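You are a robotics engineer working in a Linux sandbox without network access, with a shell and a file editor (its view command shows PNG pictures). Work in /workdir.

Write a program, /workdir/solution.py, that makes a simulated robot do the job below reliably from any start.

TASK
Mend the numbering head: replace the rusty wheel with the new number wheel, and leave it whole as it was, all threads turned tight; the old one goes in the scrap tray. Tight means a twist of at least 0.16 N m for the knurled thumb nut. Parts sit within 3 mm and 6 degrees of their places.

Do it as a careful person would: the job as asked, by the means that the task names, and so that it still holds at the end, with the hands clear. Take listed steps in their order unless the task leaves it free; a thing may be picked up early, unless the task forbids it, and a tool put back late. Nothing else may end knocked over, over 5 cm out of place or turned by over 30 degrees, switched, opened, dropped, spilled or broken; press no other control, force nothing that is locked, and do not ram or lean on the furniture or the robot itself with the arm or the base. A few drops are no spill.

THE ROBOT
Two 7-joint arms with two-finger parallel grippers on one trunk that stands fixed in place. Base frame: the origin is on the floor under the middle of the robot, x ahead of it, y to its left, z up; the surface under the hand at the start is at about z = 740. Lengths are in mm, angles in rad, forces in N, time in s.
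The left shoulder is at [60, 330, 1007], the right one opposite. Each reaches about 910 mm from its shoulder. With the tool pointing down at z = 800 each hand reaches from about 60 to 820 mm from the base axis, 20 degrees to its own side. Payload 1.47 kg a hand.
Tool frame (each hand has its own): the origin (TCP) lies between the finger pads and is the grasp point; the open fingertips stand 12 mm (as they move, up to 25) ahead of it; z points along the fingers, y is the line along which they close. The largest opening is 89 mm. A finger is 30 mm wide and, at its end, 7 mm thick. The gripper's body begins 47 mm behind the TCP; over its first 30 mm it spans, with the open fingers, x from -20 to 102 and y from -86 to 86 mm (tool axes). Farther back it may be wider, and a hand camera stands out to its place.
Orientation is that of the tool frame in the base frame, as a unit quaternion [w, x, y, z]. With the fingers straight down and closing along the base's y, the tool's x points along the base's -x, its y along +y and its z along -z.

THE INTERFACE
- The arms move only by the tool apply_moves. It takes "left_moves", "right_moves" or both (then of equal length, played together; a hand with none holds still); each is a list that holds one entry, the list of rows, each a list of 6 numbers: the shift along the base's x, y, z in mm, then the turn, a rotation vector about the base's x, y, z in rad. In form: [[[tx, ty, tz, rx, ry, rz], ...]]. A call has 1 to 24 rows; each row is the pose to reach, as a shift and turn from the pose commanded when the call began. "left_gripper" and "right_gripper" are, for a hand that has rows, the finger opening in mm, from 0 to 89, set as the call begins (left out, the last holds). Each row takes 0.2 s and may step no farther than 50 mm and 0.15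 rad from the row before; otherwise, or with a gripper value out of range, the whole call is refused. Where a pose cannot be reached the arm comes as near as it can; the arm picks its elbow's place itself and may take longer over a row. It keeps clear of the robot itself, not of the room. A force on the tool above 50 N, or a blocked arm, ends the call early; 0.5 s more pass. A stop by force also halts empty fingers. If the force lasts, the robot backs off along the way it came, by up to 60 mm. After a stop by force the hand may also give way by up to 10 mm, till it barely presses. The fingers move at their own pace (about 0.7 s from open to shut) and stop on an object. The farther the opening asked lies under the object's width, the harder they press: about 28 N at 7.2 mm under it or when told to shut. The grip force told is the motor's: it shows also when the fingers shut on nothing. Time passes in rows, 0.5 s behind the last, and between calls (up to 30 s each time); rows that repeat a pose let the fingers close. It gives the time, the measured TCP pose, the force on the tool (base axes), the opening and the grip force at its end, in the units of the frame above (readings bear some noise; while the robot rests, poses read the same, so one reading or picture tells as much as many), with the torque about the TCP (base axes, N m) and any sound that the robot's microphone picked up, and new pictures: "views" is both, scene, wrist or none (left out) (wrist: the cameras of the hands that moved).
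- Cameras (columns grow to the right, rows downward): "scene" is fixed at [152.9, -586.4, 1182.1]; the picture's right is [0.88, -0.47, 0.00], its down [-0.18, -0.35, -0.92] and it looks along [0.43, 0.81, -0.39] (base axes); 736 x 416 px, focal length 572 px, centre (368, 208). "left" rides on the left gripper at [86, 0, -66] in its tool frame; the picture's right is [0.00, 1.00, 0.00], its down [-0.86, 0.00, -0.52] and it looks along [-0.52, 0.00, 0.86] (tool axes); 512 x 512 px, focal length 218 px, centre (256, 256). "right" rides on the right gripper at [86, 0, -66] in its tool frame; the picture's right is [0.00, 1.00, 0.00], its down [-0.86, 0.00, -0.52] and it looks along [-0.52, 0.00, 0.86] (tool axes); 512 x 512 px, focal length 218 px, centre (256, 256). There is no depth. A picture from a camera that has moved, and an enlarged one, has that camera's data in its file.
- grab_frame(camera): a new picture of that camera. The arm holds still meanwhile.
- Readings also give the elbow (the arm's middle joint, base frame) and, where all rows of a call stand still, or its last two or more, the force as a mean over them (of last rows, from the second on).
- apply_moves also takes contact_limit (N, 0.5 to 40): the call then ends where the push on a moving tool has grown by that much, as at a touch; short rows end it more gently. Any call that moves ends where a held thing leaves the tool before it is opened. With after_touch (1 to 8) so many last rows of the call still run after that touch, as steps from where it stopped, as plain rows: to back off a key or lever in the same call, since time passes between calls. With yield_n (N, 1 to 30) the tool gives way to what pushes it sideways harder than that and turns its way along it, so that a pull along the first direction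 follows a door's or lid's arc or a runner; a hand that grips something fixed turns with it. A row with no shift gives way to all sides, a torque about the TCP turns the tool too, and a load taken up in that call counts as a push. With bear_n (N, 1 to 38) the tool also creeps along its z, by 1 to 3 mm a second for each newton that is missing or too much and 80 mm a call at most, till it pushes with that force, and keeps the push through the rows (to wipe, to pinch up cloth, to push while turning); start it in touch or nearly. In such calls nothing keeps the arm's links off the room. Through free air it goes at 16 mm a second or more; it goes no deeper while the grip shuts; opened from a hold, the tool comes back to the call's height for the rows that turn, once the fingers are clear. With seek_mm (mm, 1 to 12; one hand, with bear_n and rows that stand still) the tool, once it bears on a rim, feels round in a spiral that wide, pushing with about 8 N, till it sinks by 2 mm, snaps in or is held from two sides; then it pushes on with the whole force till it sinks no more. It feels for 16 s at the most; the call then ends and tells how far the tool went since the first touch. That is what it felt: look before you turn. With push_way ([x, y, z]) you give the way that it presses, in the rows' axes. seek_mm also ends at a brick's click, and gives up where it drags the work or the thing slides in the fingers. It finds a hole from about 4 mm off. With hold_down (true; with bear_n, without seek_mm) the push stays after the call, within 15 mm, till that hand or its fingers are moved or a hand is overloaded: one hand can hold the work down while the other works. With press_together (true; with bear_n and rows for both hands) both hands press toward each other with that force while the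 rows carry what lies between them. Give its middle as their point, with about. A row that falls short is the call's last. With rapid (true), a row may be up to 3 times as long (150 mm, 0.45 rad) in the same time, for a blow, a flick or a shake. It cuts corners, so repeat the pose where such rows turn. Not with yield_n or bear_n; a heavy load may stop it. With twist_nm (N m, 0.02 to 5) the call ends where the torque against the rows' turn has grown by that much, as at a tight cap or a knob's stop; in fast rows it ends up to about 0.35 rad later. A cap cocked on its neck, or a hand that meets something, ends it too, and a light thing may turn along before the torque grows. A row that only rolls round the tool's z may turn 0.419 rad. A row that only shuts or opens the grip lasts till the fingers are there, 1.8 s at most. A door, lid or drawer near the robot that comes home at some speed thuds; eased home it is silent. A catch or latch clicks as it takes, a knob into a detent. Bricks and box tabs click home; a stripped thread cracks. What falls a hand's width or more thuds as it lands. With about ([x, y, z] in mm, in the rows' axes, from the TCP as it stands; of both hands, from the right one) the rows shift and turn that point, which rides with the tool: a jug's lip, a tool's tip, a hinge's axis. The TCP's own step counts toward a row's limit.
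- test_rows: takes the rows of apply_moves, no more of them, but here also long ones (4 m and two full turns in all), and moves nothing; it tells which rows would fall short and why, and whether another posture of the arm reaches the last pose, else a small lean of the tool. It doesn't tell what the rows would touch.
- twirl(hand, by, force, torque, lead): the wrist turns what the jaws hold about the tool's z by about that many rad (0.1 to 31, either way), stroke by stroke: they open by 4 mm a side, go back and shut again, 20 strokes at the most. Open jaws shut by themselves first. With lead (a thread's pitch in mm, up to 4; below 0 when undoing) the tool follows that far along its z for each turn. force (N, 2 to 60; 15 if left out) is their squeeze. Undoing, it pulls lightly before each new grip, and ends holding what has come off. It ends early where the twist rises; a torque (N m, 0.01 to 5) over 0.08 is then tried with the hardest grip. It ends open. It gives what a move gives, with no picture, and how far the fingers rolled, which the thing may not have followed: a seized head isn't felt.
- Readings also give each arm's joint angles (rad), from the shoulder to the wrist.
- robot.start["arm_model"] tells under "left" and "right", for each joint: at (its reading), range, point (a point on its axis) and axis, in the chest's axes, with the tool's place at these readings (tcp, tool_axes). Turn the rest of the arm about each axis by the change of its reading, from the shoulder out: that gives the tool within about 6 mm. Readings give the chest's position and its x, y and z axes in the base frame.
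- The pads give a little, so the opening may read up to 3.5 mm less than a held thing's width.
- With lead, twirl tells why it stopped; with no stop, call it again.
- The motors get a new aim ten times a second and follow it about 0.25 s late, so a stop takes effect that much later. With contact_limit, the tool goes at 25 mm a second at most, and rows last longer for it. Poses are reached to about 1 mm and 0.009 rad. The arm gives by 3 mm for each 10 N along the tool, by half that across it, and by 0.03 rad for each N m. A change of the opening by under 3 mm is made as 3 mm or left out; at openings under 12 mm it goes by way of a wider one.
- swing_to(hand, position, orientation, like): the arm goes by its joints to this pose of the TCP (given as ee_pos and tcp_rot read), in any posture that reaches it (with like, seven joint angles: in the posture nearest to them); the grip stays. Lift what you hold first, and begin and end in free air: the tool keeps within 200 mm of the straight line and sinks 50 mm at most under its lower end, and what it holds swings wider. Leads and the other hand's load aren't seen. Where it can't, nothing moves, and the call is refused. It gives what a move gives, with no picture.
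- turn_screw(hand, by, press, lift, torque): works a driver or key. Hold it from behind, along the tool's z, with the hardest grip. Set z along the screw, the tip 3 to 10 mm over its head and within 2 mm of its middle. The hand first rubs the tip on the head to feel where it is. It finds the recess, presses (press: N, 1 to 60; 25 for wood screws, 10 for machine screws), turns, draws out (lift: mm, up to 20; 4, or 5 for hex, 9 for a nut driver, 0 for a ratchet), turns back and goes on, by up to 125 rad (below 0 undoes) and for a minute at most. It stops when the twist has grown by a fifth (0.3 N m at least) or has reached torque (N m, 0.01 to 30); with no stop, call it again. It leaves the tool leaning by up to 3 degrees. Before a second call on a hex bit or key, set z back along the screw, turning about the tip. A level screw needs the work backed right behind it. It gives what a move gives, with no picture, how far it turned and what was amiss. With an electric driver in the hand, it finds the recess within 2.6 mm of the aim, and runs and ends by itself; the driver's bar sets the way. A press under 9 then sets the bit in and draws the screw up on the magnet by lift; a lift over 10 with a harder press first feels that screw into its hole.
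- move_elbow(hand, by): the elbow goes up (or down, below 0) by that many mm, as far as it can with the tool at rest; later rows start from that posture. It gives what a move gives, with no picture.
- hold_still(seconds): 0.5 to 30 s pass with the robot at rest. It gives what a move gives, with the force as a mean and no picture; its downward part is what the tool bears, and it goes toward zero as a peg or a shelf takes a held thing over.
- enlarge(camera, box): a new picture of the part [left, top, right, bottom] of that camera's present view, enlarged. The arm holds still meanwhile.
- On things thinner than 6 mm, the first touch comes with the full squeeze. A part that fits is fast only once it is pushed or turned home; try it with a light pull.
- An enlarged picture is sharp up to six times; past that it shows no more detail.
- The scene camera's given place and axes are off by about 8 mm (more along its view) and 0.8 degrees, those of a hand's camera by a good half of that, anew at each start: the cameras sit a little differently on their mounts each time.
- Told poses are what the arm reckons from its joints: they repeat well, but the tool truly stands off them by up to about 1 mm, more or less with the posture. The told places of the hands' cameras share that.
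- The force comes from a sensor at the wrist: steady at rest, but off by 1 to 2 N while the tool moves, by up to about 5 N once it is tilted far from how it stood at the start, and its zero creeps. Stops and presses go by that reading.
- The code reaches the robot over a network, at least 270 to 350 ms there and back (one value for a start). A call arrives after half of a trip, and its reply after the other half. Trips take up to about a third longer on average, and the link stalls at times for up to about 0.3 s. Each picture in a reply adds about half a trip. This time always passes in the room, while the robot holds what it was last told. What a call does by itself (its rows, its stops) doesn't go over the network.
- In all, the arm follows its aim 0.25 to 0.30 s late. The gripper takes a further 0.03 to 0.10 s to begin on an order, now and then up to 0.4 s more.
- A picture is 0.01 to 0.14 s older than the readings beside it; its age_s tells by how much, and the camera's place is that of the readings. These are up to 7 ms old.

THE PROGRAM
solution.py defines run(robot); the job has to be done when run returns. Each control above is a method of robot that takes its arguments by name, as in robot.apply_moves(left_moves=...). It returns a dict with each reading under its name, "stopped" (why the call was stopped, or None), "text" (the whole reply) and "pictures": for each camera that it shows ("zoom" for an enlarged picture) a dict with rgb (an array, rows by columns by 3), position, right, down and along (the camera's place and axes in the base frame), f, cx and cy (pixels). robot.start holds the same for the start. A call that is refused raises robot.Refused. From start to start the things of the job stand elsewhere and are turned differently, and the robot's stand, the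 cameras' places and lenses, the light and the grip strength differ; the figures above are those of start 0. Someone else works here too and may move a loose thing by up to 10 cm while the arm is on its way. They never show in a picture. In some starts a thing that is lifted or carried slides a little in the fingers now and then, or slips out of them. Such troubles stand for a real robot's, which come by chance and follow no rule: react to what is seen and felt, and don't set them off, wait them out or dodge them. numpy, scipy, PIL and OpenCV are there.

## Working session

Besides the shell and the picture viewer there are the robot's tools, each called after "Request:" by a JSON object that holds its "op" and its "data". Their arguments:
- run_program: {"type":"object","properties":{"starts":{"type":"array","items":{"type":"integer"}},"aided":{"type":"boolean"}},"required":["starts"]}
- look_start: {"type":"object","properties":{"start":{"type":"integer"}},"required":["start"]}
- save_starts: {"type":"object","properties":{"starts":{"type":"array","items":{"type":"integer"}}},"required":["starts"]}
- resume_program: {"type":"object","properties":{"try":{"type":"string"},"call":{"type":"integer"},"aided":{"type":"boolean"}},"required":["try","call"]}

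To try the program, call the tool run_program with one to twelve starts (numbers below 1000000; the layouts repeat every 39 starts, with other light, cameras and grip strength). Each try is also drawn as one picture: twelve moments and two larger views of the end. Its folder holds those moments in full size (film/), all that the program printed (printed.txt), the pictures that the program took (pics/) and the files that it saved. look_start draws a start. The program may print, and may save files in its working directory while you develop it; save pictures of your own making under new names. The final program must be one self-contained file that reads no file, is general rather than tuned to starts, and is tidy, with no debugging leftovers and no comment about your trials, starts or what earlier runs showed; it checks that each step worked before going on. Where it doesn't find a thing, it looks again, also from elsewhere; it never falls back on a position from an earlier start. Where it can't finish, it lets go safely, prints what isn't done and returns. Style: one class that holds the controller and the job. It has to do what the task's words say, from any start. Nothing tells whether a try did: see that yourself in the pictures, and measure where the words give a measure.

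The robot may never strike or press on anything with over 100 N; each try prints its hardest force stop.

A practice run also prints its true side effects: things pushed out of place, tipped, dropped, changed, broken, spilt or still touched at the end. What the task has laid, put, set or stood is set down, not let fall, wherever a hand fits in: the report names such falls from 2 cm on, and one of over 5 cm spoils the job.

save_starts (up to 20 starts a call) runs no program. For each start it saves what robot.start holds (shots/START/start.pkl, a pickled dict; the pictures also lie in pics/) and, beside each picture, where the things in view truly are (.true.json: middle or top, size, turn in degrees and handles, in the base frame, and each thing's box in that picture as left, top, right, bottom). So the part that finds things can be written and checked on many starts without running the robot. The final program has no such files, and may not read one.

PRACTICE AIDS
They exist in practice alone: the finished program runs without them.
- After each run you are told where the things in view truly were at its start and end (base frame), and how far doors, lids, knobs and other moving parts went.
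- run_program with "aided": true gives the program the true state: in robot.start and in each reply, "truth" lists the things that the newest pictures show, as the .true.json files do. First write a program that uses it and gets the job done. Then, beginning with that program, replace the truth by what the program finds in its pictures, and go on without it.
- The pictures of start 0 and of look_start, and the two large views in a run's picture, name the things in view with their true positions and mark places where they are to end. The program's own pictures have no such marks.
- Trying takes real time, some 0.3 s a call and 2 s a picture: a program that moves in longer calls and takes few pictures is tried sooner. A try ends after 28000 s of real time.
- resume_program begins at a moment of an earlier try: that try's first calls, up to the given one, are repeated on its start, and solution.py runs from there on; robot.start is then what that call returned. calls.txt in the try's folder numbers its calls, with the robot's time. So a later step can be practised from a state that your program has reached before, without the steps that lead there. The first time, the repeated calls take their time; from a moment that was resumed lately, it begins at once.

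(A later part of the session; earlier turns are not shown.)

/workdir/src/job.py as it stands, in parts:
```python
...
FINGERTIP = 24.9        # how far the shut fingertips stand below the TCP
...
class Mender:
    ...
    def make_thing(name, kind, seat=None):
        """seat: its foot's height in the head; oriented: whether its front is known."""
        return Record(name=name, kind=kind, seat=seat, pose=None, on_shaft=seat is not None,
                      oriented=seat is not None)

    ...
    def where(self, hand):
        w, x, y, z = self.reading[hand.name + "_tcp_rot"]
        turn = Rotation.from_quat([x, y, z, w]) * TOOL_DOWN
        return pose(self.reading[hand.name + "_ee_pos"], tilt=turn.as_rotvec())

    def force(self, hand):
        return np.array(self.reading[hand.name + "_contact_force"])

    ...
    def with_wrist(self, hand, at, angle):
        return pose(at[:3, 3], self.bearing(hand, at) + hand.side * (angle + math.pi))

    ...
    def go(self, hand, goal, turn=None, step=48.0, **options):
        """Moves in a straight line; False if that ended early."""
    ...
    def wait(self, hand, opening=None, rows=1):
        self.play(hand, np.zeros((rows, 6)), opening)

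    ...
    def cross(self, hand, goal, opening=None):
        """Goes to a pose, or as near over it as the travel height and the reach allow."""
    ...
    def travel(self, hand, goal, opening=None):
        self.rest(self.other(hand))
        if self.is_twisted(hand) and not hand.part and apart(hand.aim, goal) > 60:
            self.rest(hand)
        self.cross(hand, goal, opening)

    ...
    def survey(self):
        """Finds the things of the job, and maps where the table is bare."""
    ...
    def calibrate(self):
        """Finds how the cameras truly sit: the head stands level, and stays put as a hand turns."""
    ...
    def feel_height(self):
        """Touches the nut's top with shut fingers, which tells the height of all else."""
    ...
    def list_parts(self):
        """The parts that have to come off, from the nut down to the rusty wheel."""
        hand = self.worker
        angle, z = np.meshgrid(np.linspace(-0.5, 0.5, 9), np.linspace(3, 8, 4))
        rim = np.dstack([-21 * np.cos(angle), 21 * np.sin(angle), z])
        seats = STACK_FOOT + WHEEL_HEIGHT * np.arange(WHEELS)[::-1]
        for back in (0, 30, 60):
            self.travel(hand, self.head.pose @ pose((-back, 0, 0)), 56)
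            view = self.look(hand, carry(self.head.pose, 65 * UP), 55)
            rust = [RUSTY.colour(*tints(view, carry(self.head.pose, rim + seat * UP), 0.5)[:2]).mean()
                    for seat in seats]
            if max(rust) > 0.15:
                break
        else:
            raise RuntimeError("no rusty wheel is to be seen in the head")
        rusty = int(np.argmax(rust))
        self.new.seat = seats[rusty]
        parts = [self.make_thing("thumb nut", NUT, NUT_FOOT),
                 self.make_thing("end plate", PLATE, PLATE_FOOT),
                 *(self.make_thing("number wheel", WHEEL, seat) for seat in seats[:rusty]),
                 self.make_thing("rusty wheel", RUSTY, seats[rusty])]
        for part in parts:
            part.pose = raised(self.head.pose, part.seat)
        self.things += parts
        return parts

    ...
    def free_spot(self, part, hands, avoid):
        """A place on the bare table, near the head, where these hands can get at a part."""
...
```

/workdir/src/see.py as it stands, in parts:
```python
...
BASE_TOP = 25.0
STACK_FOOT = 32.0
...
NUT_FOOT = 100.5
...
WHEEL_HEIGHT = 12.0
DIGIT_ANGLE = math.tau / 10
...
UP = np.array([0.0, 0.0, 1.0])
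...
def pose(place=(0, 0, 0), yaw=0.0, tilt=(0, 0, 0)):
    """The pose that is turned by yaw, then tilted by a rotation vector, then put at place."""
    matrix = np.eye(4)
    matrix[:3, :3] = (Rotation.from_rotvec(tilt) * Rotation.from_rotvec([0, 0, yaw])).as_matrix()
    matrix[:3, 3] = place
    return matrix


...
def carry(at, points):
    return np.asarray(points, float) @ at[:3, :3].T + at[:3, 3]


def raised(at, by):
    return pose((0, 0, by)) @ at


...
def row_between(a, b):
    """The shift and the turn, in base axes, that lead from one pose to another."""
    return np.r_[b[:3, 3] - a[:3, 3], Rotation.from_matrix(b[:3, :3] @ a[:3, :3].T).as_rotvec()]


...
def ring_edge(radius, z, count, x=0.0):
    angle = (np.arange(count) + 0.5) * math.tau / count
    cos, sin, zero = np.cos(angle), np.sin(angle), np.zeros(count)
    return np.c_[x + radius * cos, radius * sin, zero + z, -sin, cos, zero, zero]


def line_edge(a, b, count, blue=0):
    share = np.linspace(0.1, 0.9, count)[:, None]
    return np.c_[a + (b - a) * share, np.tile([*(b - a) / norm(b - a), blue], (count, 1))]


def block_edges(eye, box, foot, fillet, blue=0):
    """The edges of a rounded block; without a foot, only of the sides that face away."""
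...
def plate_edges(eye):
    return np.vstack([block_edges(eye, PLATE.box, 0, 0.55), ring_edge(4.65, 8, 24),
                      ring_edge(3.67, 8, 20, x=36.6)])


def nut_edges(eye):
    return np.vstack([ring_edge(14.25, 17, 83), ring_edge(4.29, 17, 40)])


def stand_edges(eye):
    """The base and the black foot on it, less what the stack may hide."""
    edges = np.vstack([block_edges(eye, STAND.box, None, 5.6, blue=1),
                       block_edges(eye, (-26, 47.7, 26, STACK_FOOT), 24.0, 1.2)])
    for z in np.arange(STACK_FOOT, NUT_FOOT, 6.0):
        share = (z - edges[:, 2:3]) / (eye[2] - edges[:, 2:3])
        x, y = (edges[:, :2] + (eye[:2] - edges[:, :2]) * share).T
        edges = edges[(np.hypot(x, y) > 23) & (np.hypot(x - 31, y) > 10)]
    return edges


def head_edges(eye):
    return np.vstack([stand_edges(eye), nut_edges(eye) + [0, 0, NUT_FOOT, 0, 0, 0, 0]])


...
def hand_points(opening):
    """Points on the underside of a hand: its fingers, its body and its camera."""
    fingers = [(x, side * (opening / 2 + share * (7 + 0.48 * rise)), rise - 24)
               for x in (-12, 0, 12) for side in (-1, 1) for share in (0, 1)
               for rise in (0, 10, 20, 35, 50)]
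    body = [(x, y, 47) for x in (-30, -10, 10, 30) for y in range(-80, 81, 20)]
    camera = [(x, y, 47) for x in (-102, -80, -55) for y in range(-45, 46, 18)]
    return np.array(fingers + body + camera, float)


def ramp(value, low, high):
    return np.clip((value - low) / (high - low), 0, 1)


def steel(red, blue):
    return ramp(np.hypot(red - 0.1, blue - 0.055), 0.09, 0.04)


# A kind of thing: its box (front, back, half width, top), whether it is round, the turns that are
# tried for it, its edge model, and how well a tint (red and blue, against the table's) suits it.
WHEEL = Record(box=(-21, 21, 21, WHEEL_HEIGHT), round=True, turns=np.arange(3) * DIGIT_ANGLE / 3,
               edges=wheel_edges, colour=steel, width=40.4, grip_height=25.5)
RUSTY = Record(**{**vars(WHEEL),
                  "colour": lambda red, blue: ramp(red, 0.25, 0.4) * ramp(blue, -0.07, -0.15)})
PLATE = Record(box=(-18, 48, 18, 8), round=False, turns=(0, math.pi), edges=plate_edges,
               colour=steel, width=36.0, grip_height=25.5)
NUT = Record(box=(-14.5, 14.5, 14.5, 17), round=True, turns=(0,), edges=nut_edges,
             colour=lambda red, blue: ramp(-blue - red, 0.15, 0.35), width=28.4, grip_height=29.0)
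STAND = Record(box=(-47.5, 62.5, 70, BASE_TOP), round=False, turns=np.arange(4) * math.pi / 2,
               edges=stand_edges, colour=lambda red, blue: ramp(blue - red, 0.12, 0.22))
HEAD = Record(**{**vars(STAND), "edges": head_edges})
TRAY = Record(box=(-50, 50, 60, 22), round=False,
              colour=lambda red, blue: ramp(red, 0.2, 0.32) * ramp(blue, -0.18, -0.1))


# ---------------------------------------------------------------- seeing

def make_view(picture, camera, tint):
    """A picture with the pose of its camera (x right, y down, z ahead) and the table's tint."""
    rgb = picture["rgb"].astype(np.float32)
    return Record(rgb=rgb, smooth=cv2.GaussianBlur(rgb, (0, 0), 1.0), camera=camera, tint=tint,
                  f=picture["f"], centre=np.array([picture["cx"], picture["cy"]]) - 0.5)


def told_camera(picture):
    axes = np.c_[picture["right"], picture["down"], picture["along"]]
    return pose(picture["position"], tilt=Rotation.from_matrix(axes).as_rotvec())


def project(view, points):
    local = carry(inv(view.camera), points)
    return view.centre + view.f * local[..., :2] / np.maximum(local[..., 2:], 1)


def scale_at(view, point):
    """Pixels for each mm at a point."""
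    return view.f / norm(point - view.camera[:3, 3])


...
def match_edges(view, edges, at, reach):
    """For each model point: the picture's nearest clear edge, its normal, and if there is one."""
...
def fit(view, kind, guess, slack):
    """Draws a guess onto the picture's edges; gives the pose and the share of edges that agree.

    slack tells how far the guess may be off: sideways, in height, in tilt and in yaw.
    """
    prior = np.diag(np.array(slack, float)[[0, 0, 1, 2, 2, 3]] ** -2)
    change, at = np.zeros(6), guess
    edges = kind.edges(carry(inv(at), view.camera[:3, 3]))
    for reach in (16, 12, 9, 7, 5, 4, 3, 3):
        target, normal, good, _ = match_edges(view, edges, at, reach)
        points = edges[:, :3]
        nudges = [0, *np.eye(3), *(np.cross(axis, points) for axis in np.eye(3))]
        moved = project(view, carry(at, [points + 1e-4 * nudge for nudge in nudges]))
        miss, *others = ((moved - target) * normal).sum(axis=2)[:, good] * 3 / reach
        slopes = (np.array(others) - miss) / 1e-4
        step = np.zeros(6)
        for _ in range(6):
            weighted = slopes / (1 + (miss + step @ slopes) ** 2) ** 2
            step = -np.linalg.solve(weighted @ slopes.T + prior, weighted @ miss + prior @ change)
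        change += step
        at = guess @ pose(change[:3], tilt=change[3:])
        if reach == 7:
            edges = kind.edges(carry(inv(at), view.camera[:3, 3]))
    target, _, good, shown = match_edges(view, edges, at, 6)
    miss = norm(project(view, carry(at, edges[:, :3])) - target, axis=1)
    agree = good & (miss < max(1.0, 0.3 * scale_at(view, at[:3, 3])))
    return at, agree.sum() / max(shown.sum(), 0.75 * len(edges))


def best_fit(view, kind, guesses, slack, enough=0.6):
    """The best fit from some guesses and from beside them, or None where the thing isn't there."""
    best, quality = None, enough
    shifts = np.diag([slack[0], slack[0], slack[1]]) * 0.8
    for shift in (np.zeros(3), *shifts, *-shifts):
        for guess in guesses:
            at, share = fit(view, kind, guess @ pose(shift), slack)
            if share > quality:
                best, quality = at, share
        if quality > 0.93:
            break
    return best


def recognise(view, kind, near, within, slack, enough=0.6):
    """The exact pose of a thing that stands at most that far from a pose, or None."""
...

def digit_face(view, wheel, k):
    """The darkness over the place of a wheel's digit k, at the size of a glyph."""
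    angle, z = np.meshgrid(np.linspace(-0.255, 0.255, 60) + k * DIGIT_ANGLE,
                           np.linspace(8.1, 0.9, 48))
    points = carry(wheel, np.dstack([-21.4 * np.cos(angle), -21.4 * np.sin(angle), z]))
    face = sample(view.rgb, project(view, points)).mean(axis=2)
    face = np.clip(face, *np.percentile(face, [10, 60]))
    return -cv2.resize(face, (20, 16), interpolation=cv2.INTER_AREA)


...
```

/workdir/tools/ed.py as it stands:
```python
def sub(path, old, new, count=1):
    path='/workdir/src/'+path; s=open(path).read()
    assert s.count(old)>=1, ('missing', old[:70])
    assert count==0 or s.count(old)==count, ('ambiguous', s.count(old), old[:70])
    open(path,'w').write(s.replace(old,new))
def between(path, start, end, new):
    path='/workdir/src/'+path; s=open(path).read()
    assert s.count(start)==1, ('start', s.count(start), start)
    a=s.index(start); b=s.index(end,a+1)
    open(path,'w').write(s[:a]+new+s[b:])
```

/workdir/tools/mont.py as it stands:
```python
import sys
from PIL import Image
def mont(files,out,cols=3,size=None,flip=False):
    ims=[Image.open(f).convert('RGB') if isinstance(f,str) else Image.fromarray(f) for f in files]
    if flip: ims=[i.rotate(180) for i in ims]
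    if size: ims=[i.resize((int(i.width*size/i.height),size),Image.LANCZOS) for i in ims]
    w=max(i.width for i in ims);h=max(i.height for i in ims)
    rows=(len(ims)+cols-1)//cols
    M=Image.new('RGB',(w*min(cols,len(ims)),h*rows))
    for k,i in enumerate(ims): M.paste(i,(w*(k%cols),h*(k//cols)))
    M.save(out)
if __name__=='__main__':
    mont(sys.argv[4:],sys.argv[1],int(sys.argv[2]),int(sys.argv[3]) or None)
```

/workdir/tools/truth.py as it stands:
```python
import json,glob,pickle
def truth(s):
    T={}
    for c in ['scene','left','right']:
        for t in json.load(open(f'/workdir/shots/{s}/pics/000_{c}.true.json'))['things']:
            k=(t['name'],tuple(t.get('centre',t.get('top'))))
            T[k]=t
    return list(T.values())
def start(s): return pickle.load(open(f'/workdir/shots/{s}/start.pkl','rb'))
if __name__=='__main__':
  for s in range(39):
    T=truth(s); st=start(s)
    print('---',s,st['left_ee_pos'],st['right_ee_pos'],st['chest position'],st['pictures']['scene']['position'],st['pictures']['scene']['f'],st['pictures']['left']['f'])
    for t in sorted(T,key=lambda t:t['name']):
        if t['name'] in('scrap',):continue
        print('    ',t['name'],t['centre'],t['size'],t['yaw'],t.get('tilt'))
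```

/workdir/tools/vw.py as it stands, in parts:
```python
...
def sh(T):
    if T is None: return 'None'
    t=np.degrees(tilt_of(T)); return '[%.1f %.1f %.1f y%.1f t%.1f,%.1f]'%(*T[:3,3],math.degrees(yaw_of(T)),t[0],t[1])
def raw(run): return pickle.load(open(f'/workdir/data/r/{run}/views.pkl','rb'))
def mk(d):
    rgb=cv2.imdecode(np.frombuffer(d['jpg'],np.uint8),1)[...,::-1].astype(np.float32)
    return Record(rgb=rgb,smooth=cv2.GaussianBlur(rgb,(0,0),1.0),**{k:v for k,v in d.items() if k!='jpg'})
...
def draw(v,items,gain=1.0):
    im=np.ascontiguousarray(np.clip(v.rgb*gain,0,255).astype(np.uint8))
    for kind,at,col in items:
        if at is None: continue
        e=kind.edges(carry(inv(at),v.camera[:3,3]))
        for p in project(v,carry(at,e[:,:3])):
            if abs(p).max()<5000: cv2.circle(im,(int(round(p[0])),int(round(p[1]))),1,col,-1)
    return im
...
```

View /workdir/view/a1.png

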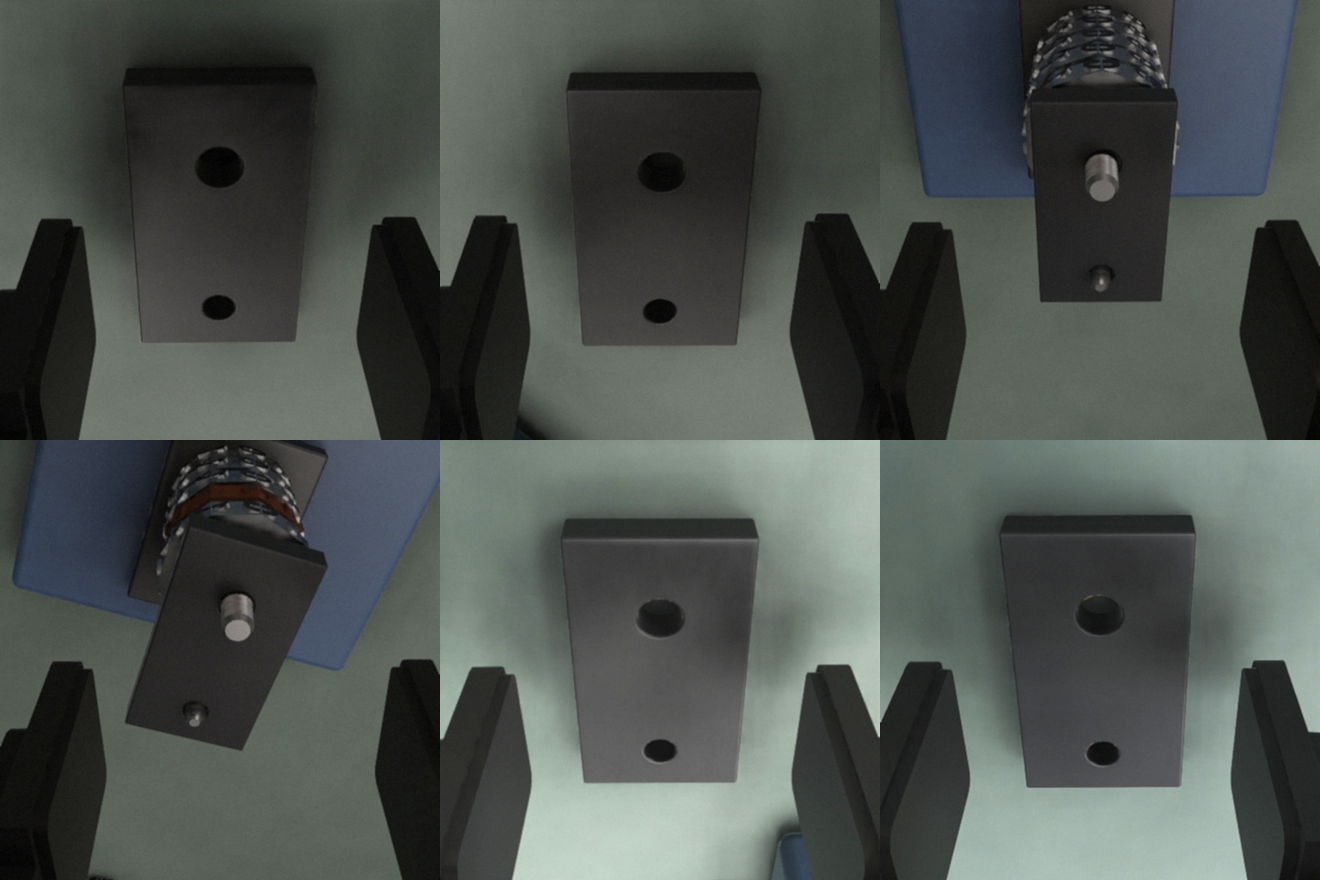

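```bash
cd /workdir && cat tools/build.py
cat > src/exp1.py <<'E'

class Exp(Dev):
    def mend(s):
        s.survey(); s.calibrate(); s.feel_height()
        hand=s.worker
        spot=s.free_spot(None or s.make_thing('x',NUT),(hand,),[])
        at=s.with_wrist(hand,spot,0)
        s.travel(hand,at,30); s.wait(hand,rows=3)
        print('dist',norm(spot[:2,3]-hand.shoulder[:2]))
        for lean in (0,-.15,-.3,-.45,-.55,.15,.3,.5,.7,.9,1.1):
            tip=at@pose((0,0,22),tilt=(0,lean,0))@pose(FINGERTIP*UP)
            if not s.go(hand,tip): print('short',lean,s.reading['stopped']); continue
            s.go(hand,raised(tip,-28),contact_limit=5); s.go(hand,raised(hand.aim,-1))
            print(lean,'%.1f'%((s.where(hand)@pose(-FINGERTIP*UP))[2,3]-s.table),s.force(hand),s.reading[hand.name+'_moment'],s.reading[hand.name+'_joint angles'] if lean in(-.55,1.1) else '')
            if lean in (-.55,1.1):
                p=s.robot.grab_frame(camera='scene')['pictures']['scene']
                v=make_view(p,told_camera(p),(0,0)); u=project(v,carry(s.where(hand),[0,0,60])).astype(int)
                u=np.clip(u,90,[646,326]).tolist()
                p=s.robot.enlarge(camera='scene',box=[u[0]-90,u[1]-90,u[0]+90,u[1]+90])['pictures']['zoom']
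                cv2.imwrite(f'lean{lean}.png',p['rgb'][...,::-1])
            s.go(hand,tip)
        s.go(hand,raised(at,100))
Dev=Exp
E
python3 tools/build.py exp1; python3 - <<'E'
import sys; sys.path.insert(0,'tools')
from truth import *
print([j for j in start(0)['arm_model']['left']['range']])
E
```

```text
"""build.py dev|final [extra]: writes solution.py (and src/core.py, the final text)"""
import sys,os
R='/workdir/'
g=open(R+'src/glyphs.txt').read().split() if os.path.exists(R+'src/glyphs.txt') else ['00'*24]*10
core=open(R+'src/see.py').read().replace('@GLYPHS@',''.join(f'    "{x}",\n' for x in g))
if os.path.exists(R+'src/job.py'):
    head,job=open(R+'src/job.py').read().split('#SPLIT\n')
    core=core.replace('\n# The digits 0 to 9',head+'\n# The digits 0 to 9')+job
open(R+'src/core.py','w').write(core)
if len(sys.argv)>1:
    open(R+'solution.py','w').write(core+''.join(open(R+f'src/{x}.py').read() for x in sys.argv[1:] if x!='final'))
[[-3.05433, 3.05433], [-2.02458, 2.05949], [-3.05433, 3.05433], [-0.05236, 3.15905], [-3.05433, 3.05433], [-1.65806, 3.10669], [-3.05433, 3.05433]]
```

Request:
{"op": "run_program", "data": {"starts": [0,8], "aided": true}}

```text
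start 0: the program crashed; ended at 0 s after 0 calls; force stops 0; side effects: none; picture: runs/016_start0/film.png
truly, at the start (base frame, mm): numbering head stand middle [483.0, 87.0, 796.0], turned -43.0 degrees; number wheel middle [478.0, 81.0, 778.0], turned -43.0 degrees; number wheel middle [478.0, 81.0, 790.0], turned -43.0 degrees; number wheel middle [478.0, 81.0, 802.0], turned -43.0 degrees; new number wheel middle [629.0, -140.0, 746.0], turned 157.0 degrees; number wheel middle [478.0, 81.0, 826.0], turned -43.0 degrees; end plate middle [488.0, 92.0, 836.0], turned -43.0 degrees; knurled thumb nut middle [478.0, 81.0, 849.0], turned -43.0 degrees; rusty wheel middle [478.0, 81.0, 814.0], turned -43.0 degrees; scrap top [618.0, 239.0, 744.0], turned -81.0 degrees; scrap tray middle [618.0, 239.0, 751.0], turned -81.0 degrees
truly, at the end (base frame, mm): numbering head stand middle [483.0, 87.0, 796.0], turned -43.0 degrees; number wheel middle [478.0, 81.0, 778.0], turned -43.0 degrees; number wheel middle [478.0, 81.0, 790.0], turned -43.0 degrees; number wheel middle [478.0, 81.0, 802.0], turned -43.0 degrees; new number wheel middle [629.0, -140.0, 746.0], turned 157.0 degrees; number wheel middle [478.0, 81.0, 826.0], turned -43.0 degrees; end plate middle [488.0, 92.0, 836.0], turned -43.0 degrees; knurled thumb nut middle [478.0, 81.0, 849.0], turned -43.0 degrees; rusty wheel middle [478.0, 81.0, 814.0], turned -43.0 degrees; scrap top [618.0, 239.0, 744.0], turned -81.0 degrees; scrap tray middle [618.0, 239.0, 751.0], turned -81.0 degrees
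Traceback (most recent call last):
  File "solution.py", line 1313, in <module>
    class Exp(Dev):
              ^^^
NameError: name 'Dev' is not defined

start 8: the program crashed; ended at 0 s after 0 calls; force stops 0; side effects: none; picture: runs/016_start8/film.png
truly, at the start (base frame, mm): numbering head stand middle [682.0, -52.0, 796.0], turned -108.0 degrees; number wheel middle [674.0, -50.0, 778.0], turned -108.0 degrees; number wheel middle [674.0, -50.0, 790.0], turned -108.0 degrees; number wheel middle [674.0, -50.0, 802.0], turned -108.0 degrees; new number wheel middle [552.0, -229.0, 746.0], turned -18.0 degrees; number wheel middle [674.0, -50.0, 826.0], turned -108.0 degrees; end plate middle [689.0, -54.0, 836.0], turned -108.0 degrees; knurled thumb nut middle [674.0, -50.0, 849.0], turned -108.0 degrees; rusty wheel middle [674.0, -50.0, 814.0], turned -108.0 degrees; scrap top [615.0, 108.0, 744.0], turned -82.0 degrees; scrap tray middle [615.0, 108.0, 751.0], turned -82.0 degrees
truly, at the end (base frame, mm): numbering head stand middle [682.0, -52.0, 796.0], turned -108.0 degrees; number wheel middle [674.0, -50.0, 778.0], turned -108.0 degrees; number wheel middle [674.0, -50.0, 790.0], turned -108.0 degrees; number wheel middle [674.0, -50.0, 802.0], turned -108.0 degrees; new number wheel middle [552.0, -229.0, 746.0], turned -18.0 degrees; number wheel middle [674.0, -50.0, 826.0], turned -108.0 degrees; end plate middle [689.0, -54.0, 836.0], turned -108.0 degrees; knurled thumb nut middle [674.0, -50.0, 849.0], turned -108.0 degrees; rusty wheel middle [674.0, -50.0, 814.0], turned -108.0 degrees; scrap top [615.0, 108.0, 744.0], turned -82.0 degrees; scrap tray middle [615.0, 108.0, 751.0], turned -82.0 degrees
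Traceback (most recent call last):
  File "solution.py", line 1313, in <module>
    class Exp(Dev):
              ^^^
NameError: name 'Dev' is not defined
```

```bash
cd /workdir; python3 tools/build.py dev exp1 && python3 -c "import solution"
```

```text
(no output)
```

Request:
{"op": "run_program", "data": {"starts": [0,8], "aided": true}}

```text
start 0: the program ran to its end; ended at 117 s after 79 calls; force stops 0; side effects: none; picture: runs/017_start0/film.png
truly, at the start (base frame, mm): numbering head stand middle [483.0, 87.0, 796.0], turned -43.0 degrees; number wheel middle [478.0, 81.0, 778.0], turned -43.0 degrees; number wheel middle [478.0, 81.0, 790.0], turned -43.0 degrees; number wheel middle [478.0, 81.0, 802.0], turned -43.0 degrees; new number wheel middle [629.0, -140.0, 746.0], turned 157.0 degrees; number wheel middle [478.0, 81.0, 826.0], turned -43.0 degrees; end plate middle [488.0, 92.0, 836.0], turned -43.0 degrees; knurled thumb nut middle [478.0, 81.0, 849.0], turned -43.0 degrees; rusty wheel middle [478.0, 81.0, 814.0], turned -43.0 degrees; scrap top [618.0, 239.0, 744.0], turned -81.0 degrees; scrap tray middle [618.0, 239.0, 751.0], turned -81.0 degrees
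truly, at the end (base frame, mm): numbering head stand middle [483.0, 87.0, 796.0], turned -43.0 degrees; number wheel middle [478.0, 81.0, 778.0], turned -43.0 degrees; number wheel middle [478.0, 81.0, 790.0], turned -43.0 degrees; number wheel middle [478.0, 81.0, 802.0], turned -43.0 degrees; new number wheel middle [629.0, -140.0, 746.0], turned 157.0 degrees; number wheel middle [478.0, 81.0, 826.0], turned -43.0 degrees; end plate middle [488.0, 92.0, 836.0], turned -43.0 degrees; knurled thumb nut middle [478.0, 81.0, 849.0], turned -43.0 degrees; rusty wheel middle [478.0, 81.0, 814.0], turned -43.0 degrees; scrap top [618.0, 239.0, 744.0], turned -81.0 degrees; scrap tray middle [618.0, 239.0, 751.0], turned -81.0 degrees
dist 555.6894996308639
0 0.3 [-0.4  0.1  2.1] [0.09, 0.0, 0.02] 
-0.15 2.6 [-0.2  0.5  2.4] [0.0, 0.03, 0.03] 
-0.3 4.8 [0.3 0.9 2.1] [0.0, 0.14, 0.06] 
-0.45 6.8 [0.9 1.8 1.6] [-0.09, 0.28, 0.14] 
-0.55 8.3 [1.5 1.6 1.6] [-0.07, 0.35, 0.18] [0.716, 1.141, 0.187, 0.841, -0.148, 1.721, 0.063]
0.15 2.6 [-0.8  0.4  3.1] [0.05, -0.02, -0.01] 
0.3 4.9 [-1.5  0.   3.3] [0.13, -0.16, 0.04] 
0.5 7.8 [-2.5 -1.5  3.3] [0.13, -0.22, 0.11] 
0.7 10.0 [-3.  -0.6  4.7] [0.31, -0.2, 0.23] 
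0.9 12.3 [-3.8 -0.5  5.6] [0.37, -0.13, 0.32] 
1.1 13.8 [-3.7 -0.4  6.6] [0.44, 0.11, 0.38] [1.018, 0.88, -0.229, 2.438, -0.016, -1.264, 0.192]
The head is mended and its nut is tight; the rusty wheel is in the scrap tray.

start 8: the program ran to its end; ended at 118 s after 78 calls; force stops 0; side effects: none; picture: runs/017_start8/film.png
truly, at the start (base frame, mm): numbering head stand middle [682.0, -52.0, 796.0], turned -108.0 degrees; number wheel middle [674.0, -50.0, 778.0], turned -108.0 degrees; number wheel middle [674.0, -50.0, 790.0], turned -108.0 degrees; number wheel middle [674.0, -50.0, 802.0], turned -108.0 degrees; new number wheel middle [552.0, -229.0, 746.0], turned -18.0 degrees; number wheel middle [674.0, -50.0, 826.0], turned -108.0 degrees; end plate middle [689.0, -54.0, 836.0], turned -108.0 degrees; knurled thumb nut middle [674.0, -50.0, 849.0], turned -108.0 degrees; rusty wheel middle [674.0, -50.0, 814.0], turned -108.0 degrees; scrap top [615.0, 108.0, 744.0], turned -82.0 degrees; scrap tray middle [615.0, 108.0, 751.0], turned -82.0 degrees
truly, at the end (base frame, mm): numbering head stand middle [682.0, -52.0, 796.0], turned -108.0 degrees; number wheel middle [674.0, -50.0, 778.0], turned -108.0 degrees; number wheel middle [674.0, -50.0, 790.0], turned -108.0 degrees; number wheel middle [674.0, -50.0, 802.0], turned -108.0 degrees; new number wheel middle [552.0, -229.0, 746.0], turned -18.0 degrees; number wheel middle [674.0, -50.0, 826.0], turned -108.0 degrees; end plate middle [689.0, -54.0, 836.0], turned -108.0 degrees; knurled thumb nut middle [674.0, -50.0, 849.0], turned -108.0 degrees; rusty wheel middle [674.0, -50.0, 814.0], turned -108.0 degrees; scrap top [615.0, 108.0, 744.0], turned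 -82.0 degrees
dist 563.6893115892832
0 0.6 [-0.4 -0.7  3.1] [0.04, 0.05, 0.01] 
-0.15 2.7 [-0.8 -1.1  2.7] [0.08, -0.06, -0.03] 
-0.3 4.9 [-0.9 -0.7  2.8] [0.05, 0.0, 0.03] 
-0.45 7.1 [-1.  -0.9  2.5] [0.04, 0.0, 0.02] 
-0.55 8.5 [-1.2 -0.4  2.7] [0.01, -0.07, 0.07] [0.654, 1.208, -0.168, 0.721, 0.138, 1.768, -0.051]
0.15 2.8 [-0.4 -1.1  2.5] [0.09, 0.06, 0.02] 
0.3 4.9 [-0.5 -1.2  2.8] [0.13, 0.02, 0.04] 
0.5 7.4 [-0.4 -1.2  2.7] [0.1, 0.05, 0.05] 
0.7 10.1 [-0.2 -0.8  2.9] [0.04, 0.09, 0.05] 
0.9 11.9 [-0.4 -1.2  2.8] [0.09, 0.02, 0.07] 
1.1 13.8 [-1.6 -0.8  3.7] [0.01, 0.12, 0.11] [0.391, 0.887, 0.208, 2.41, 0.01, -1.244, -0.175]
The head is mended and its nut is tight; the rusty wheel is in the scrap tray.
```

```bash
cd /workdir && python3 - <<'E'
import sys; sys.path.insert(0,'tools')
from vw import *
import glob
ims=[cv2.imread(f)[...,::-1] for f in sorted(glob.glob('runs/017_start*/lean*.png'))]
R=raw('015_8')['views']
ims+=[draw(mk(v),[],1.3) for v in R if v['stack'].endswith('pick_up>look_at') and v['fits'][0][0]=='WHEEL'][:1]
ims+=[draw(mk(v),[],1.3) for v in R if v['stack'].endswith('pick_up>search>sight>look_at') and v['fits'][0][0]=='WHEEL'][:1]
mont(ims,'view/a1.png',3,440)
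E
```

```text
(no output)
```

View /workdir/view/a1.png

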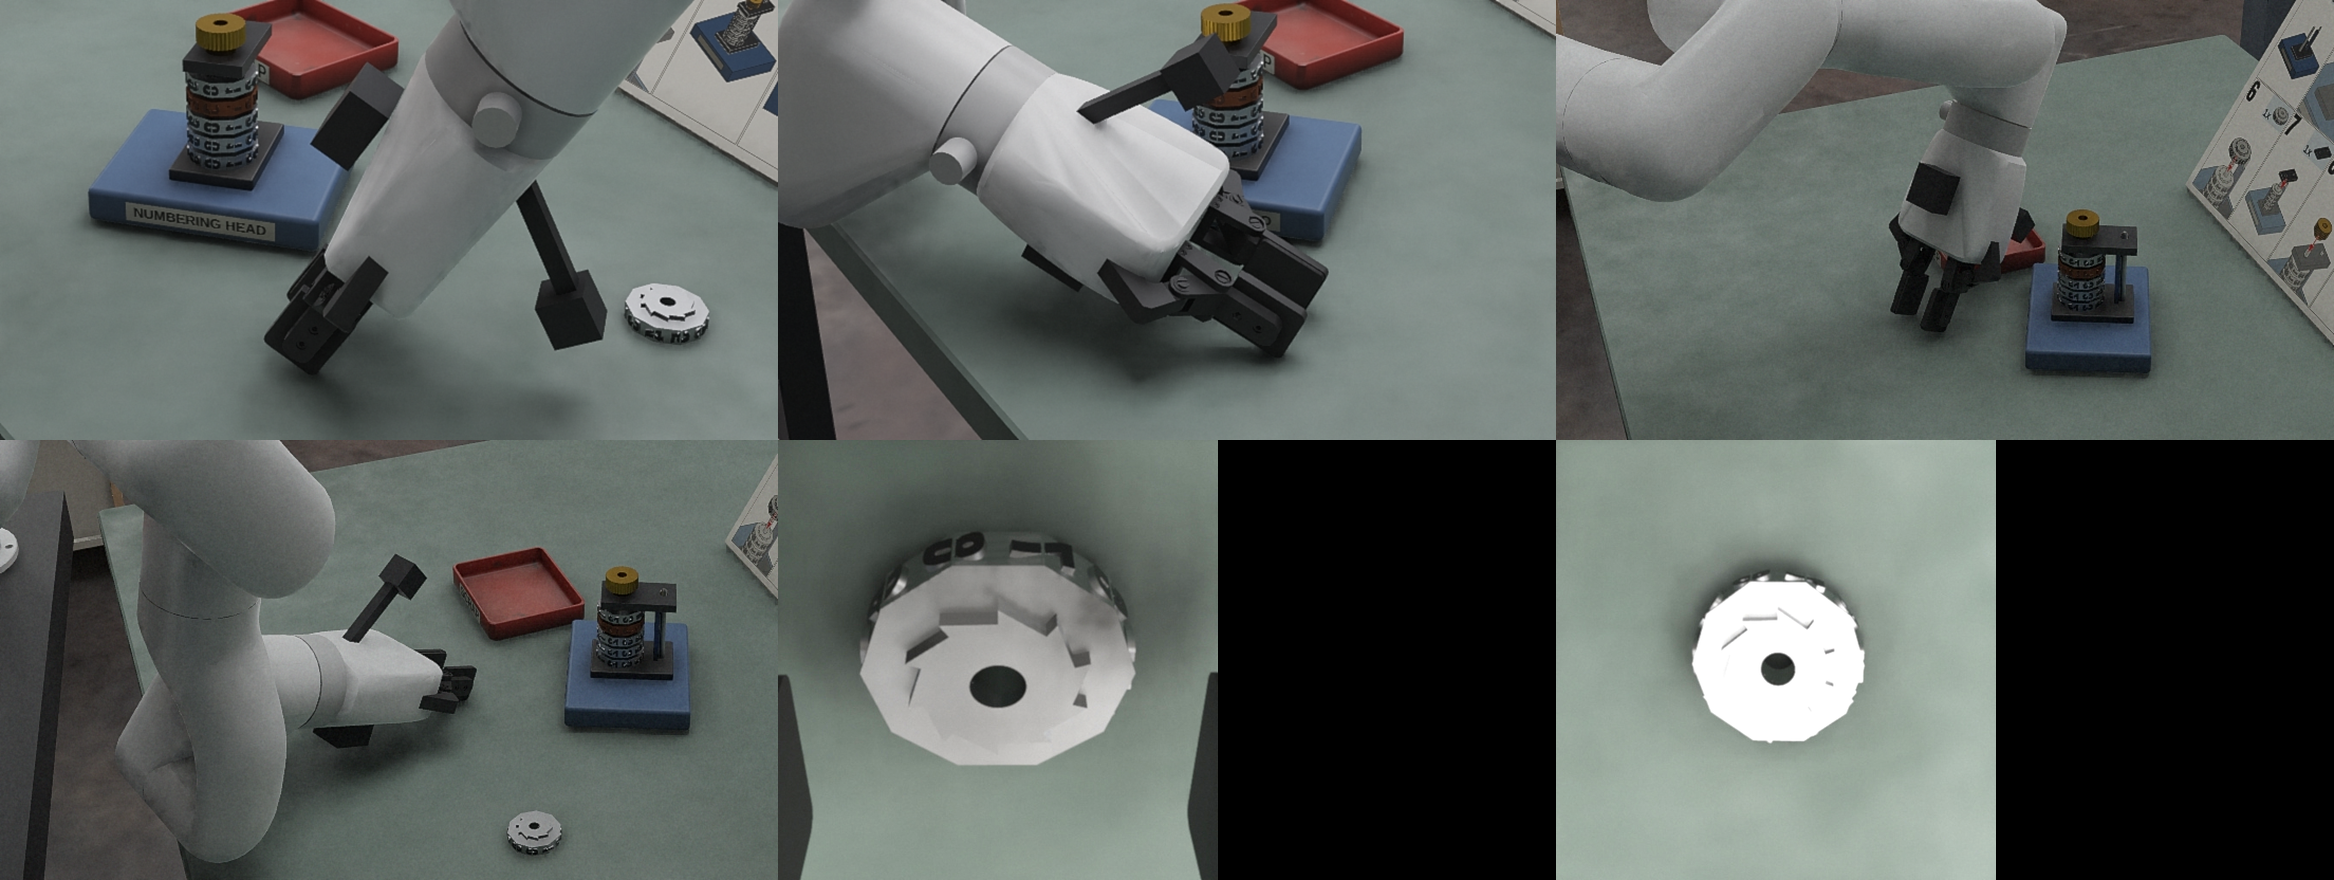

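```bash
cd /workdir && cp -r src src_v1 && cat tools/ed.py
python3 - <<'E'
import sys; sys.path.insert(0,'tools')
from ed import *
S='src/see.py'; J='src/job.py'
between(S,'def wheel_edges(eye):','def plate_edges(eye):','''def rim_edge(z):
    corners = [carry(pose(yaw=k * DIGIT_ANGLE), [21.25, 0, z]) for k in range(11)]
    return np.vstack([line_edge(a, b, 8) for a, b in zip(corners, corners[1:])])


def wheel_edges(eye):
    return np.vstack([rim_edge(9), ring_edge(4.28, WHEEL_HEIGHT, 32)])


''')
E
sed -n '/^def rim_edge/,/^def nut_edges/p' src/see.py
```

```text
def sub(path, old, new, count=1):
    path='/workdir/src/'+path; s=open(path).read()
    assert s.count(old)>=1, ('missing', old[:70])
    assert count==0 or s.count(old)==count, ('ambiguous', s.count(old), old[:70])
    open(path,'w').write(s.replace(old,new))
def between(path, start, end, new):
    path='/workdir/src/'+path; s=open(path).read()
    assert s.count(start)==1, ('start', s.count(start), start)
    a=s.index(start); b=s.index(end,a+1)
    open(path,'w').write(s[:a]+new+s[b:])Traceback (most recent call last):
  File "<stdin>", line 4, in <module>
  File "/workdir/tools/ed.py", line 7, in between
    path='/workdir/src/'+path; s=open(path).read()
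                                 ~~~~^^^^^^
FileNotFoundError: [Errno 2] No such file or directory: '/workdir/src/src/see.py'
```

```bash
cd /workdir && python3 - <<'E'
import sys; sys.path.insert(0,'tools')
from ed import *
S='see.py'; J='job.py'
between(S,'def wheel_edges(eye):','def plate_edges(eye):','''def rim_edge(z):
    corners = [carry(pose(yaw=k * DIGIT_ANGLE), [21.25, 0, z]) for k in range(11)]
    return np.vstack([line_edge(a, b, 8) for a, b in zip(corners, corners[1:])])


def in_sight(eye, edges, drums):
    """Those edges that no drum (x of its upright axis, radius, foot, top) hides."""
    edges = np.vstack(edges)
    rays = (eye - edges[:, :3]) / norm(eye - edges[:, :3], axis=1, keepdims=True)
    x, y, z = (edges[:, :3] + np.geomspace(0.5, 100, 50)[:, None, None] * rays).T
    hidden = [(np.hypot(x - axis, y) < radius) & (foot < z) & (z < top)
              for axis, radius, foot, top in drums]
    return edges[~np.any(hidden, axis=(0, 2))]


def wheel_edges(eye):
    return np.vstack([rim_edge(9), ring_edge(4.28, WHEEL_HEIGHT, 32)])


def all_wheel_edges(eye):
    return in_sight(eye, [wheel_edges(eye), rim_edge(0), ring_edge(4.28, 0, 32)],
                    [(0, 20.1, 0, 9), (0, 12, 9, WHEEL_HEIGHT)])


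''')
between(S,'def stand_edges(eye):','def head_edges(eye):','''def all_nut_edges(eye):
    side = np.cross(UP, eye) * 14.25 / norm(eye[:2])
    flanks = [line_edge(way * side + 5 * UP, way * side + 17 * UP, 8) for way in (1, -1)]
    rings = [ring_edge(14.25, 5, 83), ring_edge(8.7, 0, 50), ring_edge(4.29, 0, 40)]
    return in_sight(eye, [nut_edges(eye), *rings, *flanks], [(0, 14, 5, 17), (0, 8.5, 0, 5)])


def stand_edges(eye):
    """The base and the black foot on it, less what the stack and the post may hide."""
    return in_sight(eye, [block_edges(eye, STAND.box, None, 5.6, blue=1),
                          block_edges(eye, (-26, 47.7, 26, STACK_FOOT), 24.0, 1.2)],
                    [(0, 23, BASE_TOP, NUT_FOOT), (31, 10, BASE_TOP, NUT_FOOT)])


''')
sub(S,'for x in (-12, 0, 12) for side','for x in (-14, 0, 14) for side')
between(S,'# A kind of thing: its box','\n\n# ---------------------------------------------------------------- seeing','''def make_kind(box, turns, edges, colour, is_round=False, width=None, grip_height=25.5):
    """A kind of thing: its box (front, back, half width, top), the turns that are tried for it,
    its edge model, and how well a tint (red and blue, against the table's) suits it."""
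    return Record(box=box, turns=turns, edges=edges, colour=colour, round=is_round, width=width,
                  grip_height=grip_height, quarters=0, fallen=[])


def make_fallen(kind, all_edges, quarters):
    """The shape of a round part that lies on its rim (one quarter turn) or on its top (two)."""
    radius, top = kind.box[2:]
    box = (-top / 2, top / 2, radius, 2 * radius - 1) if quarters == 1 else kind.box
    lie = pose(box[3] / 2 * UP, tilt=(0, quarters * math.pi / 2, 0)) @ pose(-top / 2 * UP)

    def edges(eye):
        own = all_edges(carry(inv(lie), eye))
        laid = np.c_[carry(lie, own[:, :3]), own[:, 3:6] @ lie[:3, :3].T, own[:, 6]]
        return laid[laid[:, 2] > 4]

    turns = np.arange(12) * math.tau / 12 if quarters == 1 else kind.turns
    shape = make_kind(box, turns, edges, kind.colour, True, kind.width)
    shape.quarters = quarters
    return shape


WHEEL = make_kind((-21, 21, 21, WHEEL_HEIGHT), np.arange(3) * DIGIT_ANGLE / 3, wheel_edges, steel,
                  True, 40.4)
RUSTY = make_kind(WHEEL.box, WHEEL.turns, wheel_edges, rust, True, WHEEL.width)
PLATE = make_kind((-18, 48, 18, 8), (0, math.pi), plate_edges, steel, False, 36.0)
NUT = make_kind((-14.5, 14.5, 14.5, 17), (0,), nut_edges, brass, True, 28.4, 29.0)
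STAND = make_kind((-47.5, 62.5, 70, BASE_TOP), np.arange(4) * math.pi / 2, stand_edges, blue_paint)
HEAD = make_kind(STAND.box, STAND.turns, head_edges, blue_paint)
TRAY = make_kind((-50, 50, 60, 22), (0,), None, red_paint)
WHEEL.fallen, RUSTY.fallen, NUT.fallen = (
    [make_fallen(kind, edges, quarters) for quarters in (2, 1)]
    for kind, edges in ((WHEEL, all_wheel_edges), (RUSTY, all_wheel_edges), (NUT, all_nut_edges)))
''')
sub(S,'''    return ramp(np.hypot(red - 0.1, blue - 0.055), 0.09, 0.04)
''','''    return ramp(np.hypot(red - 0.1, blue - 0.055), 0.09, 0.04)


def rust(red, blue):
    return ramp(red, 0.25, 0.4) * ramp(blue, -0.07, -0.15)


def brass(red, blue):
    return ramp(-blue - red, 0.15, 0.35)


def blue_paint(red, blue):
    return ramp(blue - red, 0.12, 0.22)


def red_paint(red, blue):
    return ramp(red, 0.2, 0.32) * ramp(blue, -0.18, -0.1)
''')
sub(S,'''    """Draws a guess onto the picture's edges; gives the pose and the share of edges that agree.
''','''    """Draws a guess onto the picture's edges.
''')
sub(S,'''            edges = kind.edges(carry(inv(at), view.camera[:3, 3]))
    target, _, good''','''            edges = kind.edges(carry(inv(at), view.camera[:3, 3]))
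    return at


def agreement(view, kind, at):
    """The share of a thing's edges that the picture shows where they should be."""
    edges = kind.edges(carry(inv(at), view.camera[:3, 3]))
    target, _, good''')
sub(S,'return at, agree.sum()','return agree.sum()')
sub(S,'''            at, share = fit(view, kind, guess @ pose(shift), slack)
''','''            at = fit(view, kind, guess @ pose(shift), slack)
            share = agreement(view, kind, at)
''')
sub(S,'def digit_face(','''def identify(view, kind, near, within, slack, enough=0.6):
    """The shape that a thing shows, upright or fallen over, and its pose; None if it isn't seen."""
    best = kind, None
    for shape in (kind, *kind.fallen):
        found = recognise(view, shape, near, within, slack, enough) if enough < 0.9 else None
        if found is not None:
            best, enough = (shape, found), kind.fallen and agreement(view, shape, found)
    return best


def digit_face(''')
sub(J,"rust = [RUSTY.colour(*tints","shares = [rust(*tints")
sub(J,"""0.5)[:2]).mean()
                    for seat""","""0.5)[:2]).mean()
                      for seat""")
sub(J,"max(rust) > 0.15","max(shares) > 0.15"); sub(J,"np.argmax(rust)","np.argmax(shares)")
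E
python3 tools/build.py; cat > tools/t5.py <<'E'
import sys,time,glob,os; sys.path.insert(0,'/workdir/tools')
from vw import *
from multiprocessing import Pool
def job(run):
    out=[]
    for p,d in enumerate(raw(run)['views']):
        if not d['fits']: continue
        name,g,slack,r,q=d['fits'][0]
        if name in('NUT','WHEEL','RUSTY') and (d['stack'].endswith('sight>look_at') or d['stack'].endswith('pick_up>look_at')):
            v=mk(d); kind=getattr(core,name); t=time.process_time(); qs=[]
            for shape in (kind,*kind.fallen):
                f=recognise(v,shape,g[0],35 if slack[0]==10 else 15,slack,0.1); qs.append(0 if f is None else agreement(v,shape,f))
            out.append((run,p,name,slack[0],np.array(qs),time.process_time()-t))
    return out
if __name__=='__main__':
    R=sum(Pool(8).map(job,[os.path.basename(x) for x in glob.glob('/workdir/data/r/015_*') if not x.endswith(('_8','_30'))]+['015_8']),[])
    for name in('NUT','WHEEL','RUSTY'):
        for s in(10,4):
            A=[r for r in R if r[2]==name and r[3]==s]; up=np.array([r[4] for r in A if r[4].argmax()==0]).reshape(-1,3)
            if len(up): print(name,s,len(up),'min',up.min(0),'max',up.max(0),'t',np.mean([r[5] for r in A]).round(1))
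            for r in [r for r in A if r[4].argmax()][:5]: print('   ',r[:2],r[4])
E
nproc; time python3 tools/t5.py
```

```text
2
NUT 10 14 min [0.98 0.5  0.27] max [1.   0.62 0.39] t 2.1
    ('015_8', 60) [0.69 0.75 0.37]
    ('015_8', 63) [0.72 0.72 0.41]
    ('015_8', 66) [0.7  0.78 0.36]
    ('015_8', 69) [0.7  0.78 0.35]
    ('015_8', 72) [0.7  0.78 0.38]
NUT 4 15 min [0. 0. 0.] max [1.   0.52 0.41] t 2.1
    ('015_8', 64) [0.62 0.73 0.39]
    ('015_8', 67) [0.62 0.74 0.33]
    ('015_8', 70) [0.61 0.73 0.37]
    ('015_8', 73) [0.63 0.73 0.37]
    ('015_8', 76) [0.6  0.73 0.36]
WHEEL 10 45 min [0.14 0.13 0.  ] max [0.97 0.73 0.41] t 2.8
    ('015_10', 7) [0.29 0.24 0.41]
    ('015_10', 8) [0.31 0.3  0.47]
    ('015_10', 9) [0.   0.   0.16]
    ('015_10', 10) [0.24 0.23 0.28]
    ('015_10', 11) [0.14 0.13 0.2 ]
WHEEL 4 34 min [0. 0. 0.] max [1.   0.79 0.32] t 2.1
    ('015_2', 39) [0.12 0.11 0.19]
    ('015_34', 37) [0.   0.   0.16]
RUSTY 10 17 min [0.9  0.66 0.29] max [0.99 0.76 0.35] t 2.6
RUSTY 4 6 min [0.94 0.69 0.19] max [0.98 0.72 0.28] t 1.6
real	3m40.482s
user	6m46.743s
sys	0m0.734s
```

```bash
cd /workdir && python3 - <<'E'
import sys; sys.path.insert(0,'tools')
from vw import *
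for run,p in (('015_8',64),('015_30',69)):
    v=mk(raw(run)['views'][p]); name,g,slack,r,q=v.fits[0]; sh2=NUT.fallen[0]
    f=recognise(v,sh2,g[0],15,slack,0.1); print(sh(f),g[0][2,3])
    for rad,z in ((8.7,17),(14.25,12),(4.29,17)):
        best=max((agreement(v,Record(edges=lambda e:ring_edge(rad+dr,z+dz,83)),f)-0.01*abs(dr)-0.01*abs(dz),round(dr,2),round(dz,2)) for dr in np.arange(-.8,.9,.1) for dz in np.arange(-1,1.1,.2))
        e=ring_edge(rad+best[1],z+best[2],83); t,n,good,_=match_edges(v,e,f,6)
        print(rad,z,best,np.median(((t-project(v,carry(f,e[:,:3])))*n).sum(1)[good])/scale_at(v,f[:3,3]))
# stand fits unchanged?
for run in ('015_8','015_30','015_1'):
    out=[]
    for d in raw(run)['views']:
        if d['fits'] and d['fits'][0][0] in('STAND',):
            name,g,slack,r,q=d['fits'][0]; v=mk(d); f=best_fit(v,STAND,g,slack); out.append((abs(row_between(r,f)[:3]).max(),agreement(v,STAND,f)-q))
    print(np.abs(out).max(0))
E
```

```text
[577.1 -6.6 740.1 y-8.0 t1.5,-1.4] 737.3999999999999
8.7 17 (np.float64(0.8062289156626506), np.float64(0.1), np.float64(-0.0)) -0.012351166895392044
14.25 12 (np.float64(0.6937951807228916), np.float64(-0.1), np.float64(-0.4)) 0.018899297517265233
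4.29 17 (np.float64(1.0), np.float64(-0.0), np.float64(-0.0)) 0.10769796831850956
[492.2 195.5 740.8 y2.9 t-0.9,1.2] 739.9
8.7 17 (np.float64(0.8223253012048193), np.float64(0.3), np.float64(0.6)) 0.011353210083151323
14.25 12 (np.float64(0.8524216867469879), np.float64(-0.1), np.float64(-0.2)) 0.02378475018378713
4.29 17 (np.float64(0.998), np.float64(-0.0), np.float64(0.2)) 0.051923933467936736
[0.04 0.03]
[0.04 0.02]
[0.03 0.04]
```

```bash
cd /workdir && python3 - <<'E'
import sys; sys.path.insert(0,'tools')
from vw import *
ims=[]
for run,p in (('015_8',64),('015_30',69),('015_30',68)):
    v=mk(raw(run)['views'][p]); name,g,slack,r,q=v.fits[0]; res=[]
    for br in (8.6,8.8,9,9.2):
        for bh in (4.5,5,5.5,6):
            k=Record(edges=lambda e:in_sight(e,[ring_edge(14.25,17-bh,83),ring_edge(br,17,50),ring_edge(4.29,17,40)],[(0,br-.2,0,17)]))
            f=best_fit(v,k,g,(2,.5,.01,.1),.1); res.append((round(agreement(v,k,f),2),br,bh,sh(f),k,f))
    res.sort(key=lambda r:-r[0]); print([r[:4] for r in res[:3]])
    ims.append(draw(v,[(res[0][4],res[0][5],(0,255,0))],1.3))
mont(ims,'view/a1.png',3,440)
E
```

```text
[(np.float64(0.95), 9, 6, '[578.0 -8.9 737.8 y0.0 t-0.2,0.0]'), (np.float64(0.94), 8.8, 6, '[578.0 -8.9 737.9 y0.0 t-0.6,-0.2]'), (np.float64(0.9), 9.2, 6, '[578.1 -9.1 737.4 y72.0 t0.2,0.4]')]
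[(np.float64(0.94), 9, 6, '[493.5 196.9 739.7 y-0.0 t0.1,-0.3]'), (np.float64(0.94), 9.2, 6, '[493.6 196.9 739.6 y108.0 t0.1,-0.4]'), (np.float64(0.86), 9.2, 5.5, '[493.2 196.5 739.9 y0.0 t-0.6,0.6]')]
[(np.float64(0.84), 8.8, 5.5, '[493.6 196.6 740.0 y0.0 t-0.2,0.1]'), (np.float64(0.84), 8.8, 6, '[493.8 196.8 740.0 y-0.0 t0.2,-0.2]'), (np.float64(0.84), 9, 6, '[493.8 196.8 739.8 y-0.0 t0.0,-0.1]')]
```

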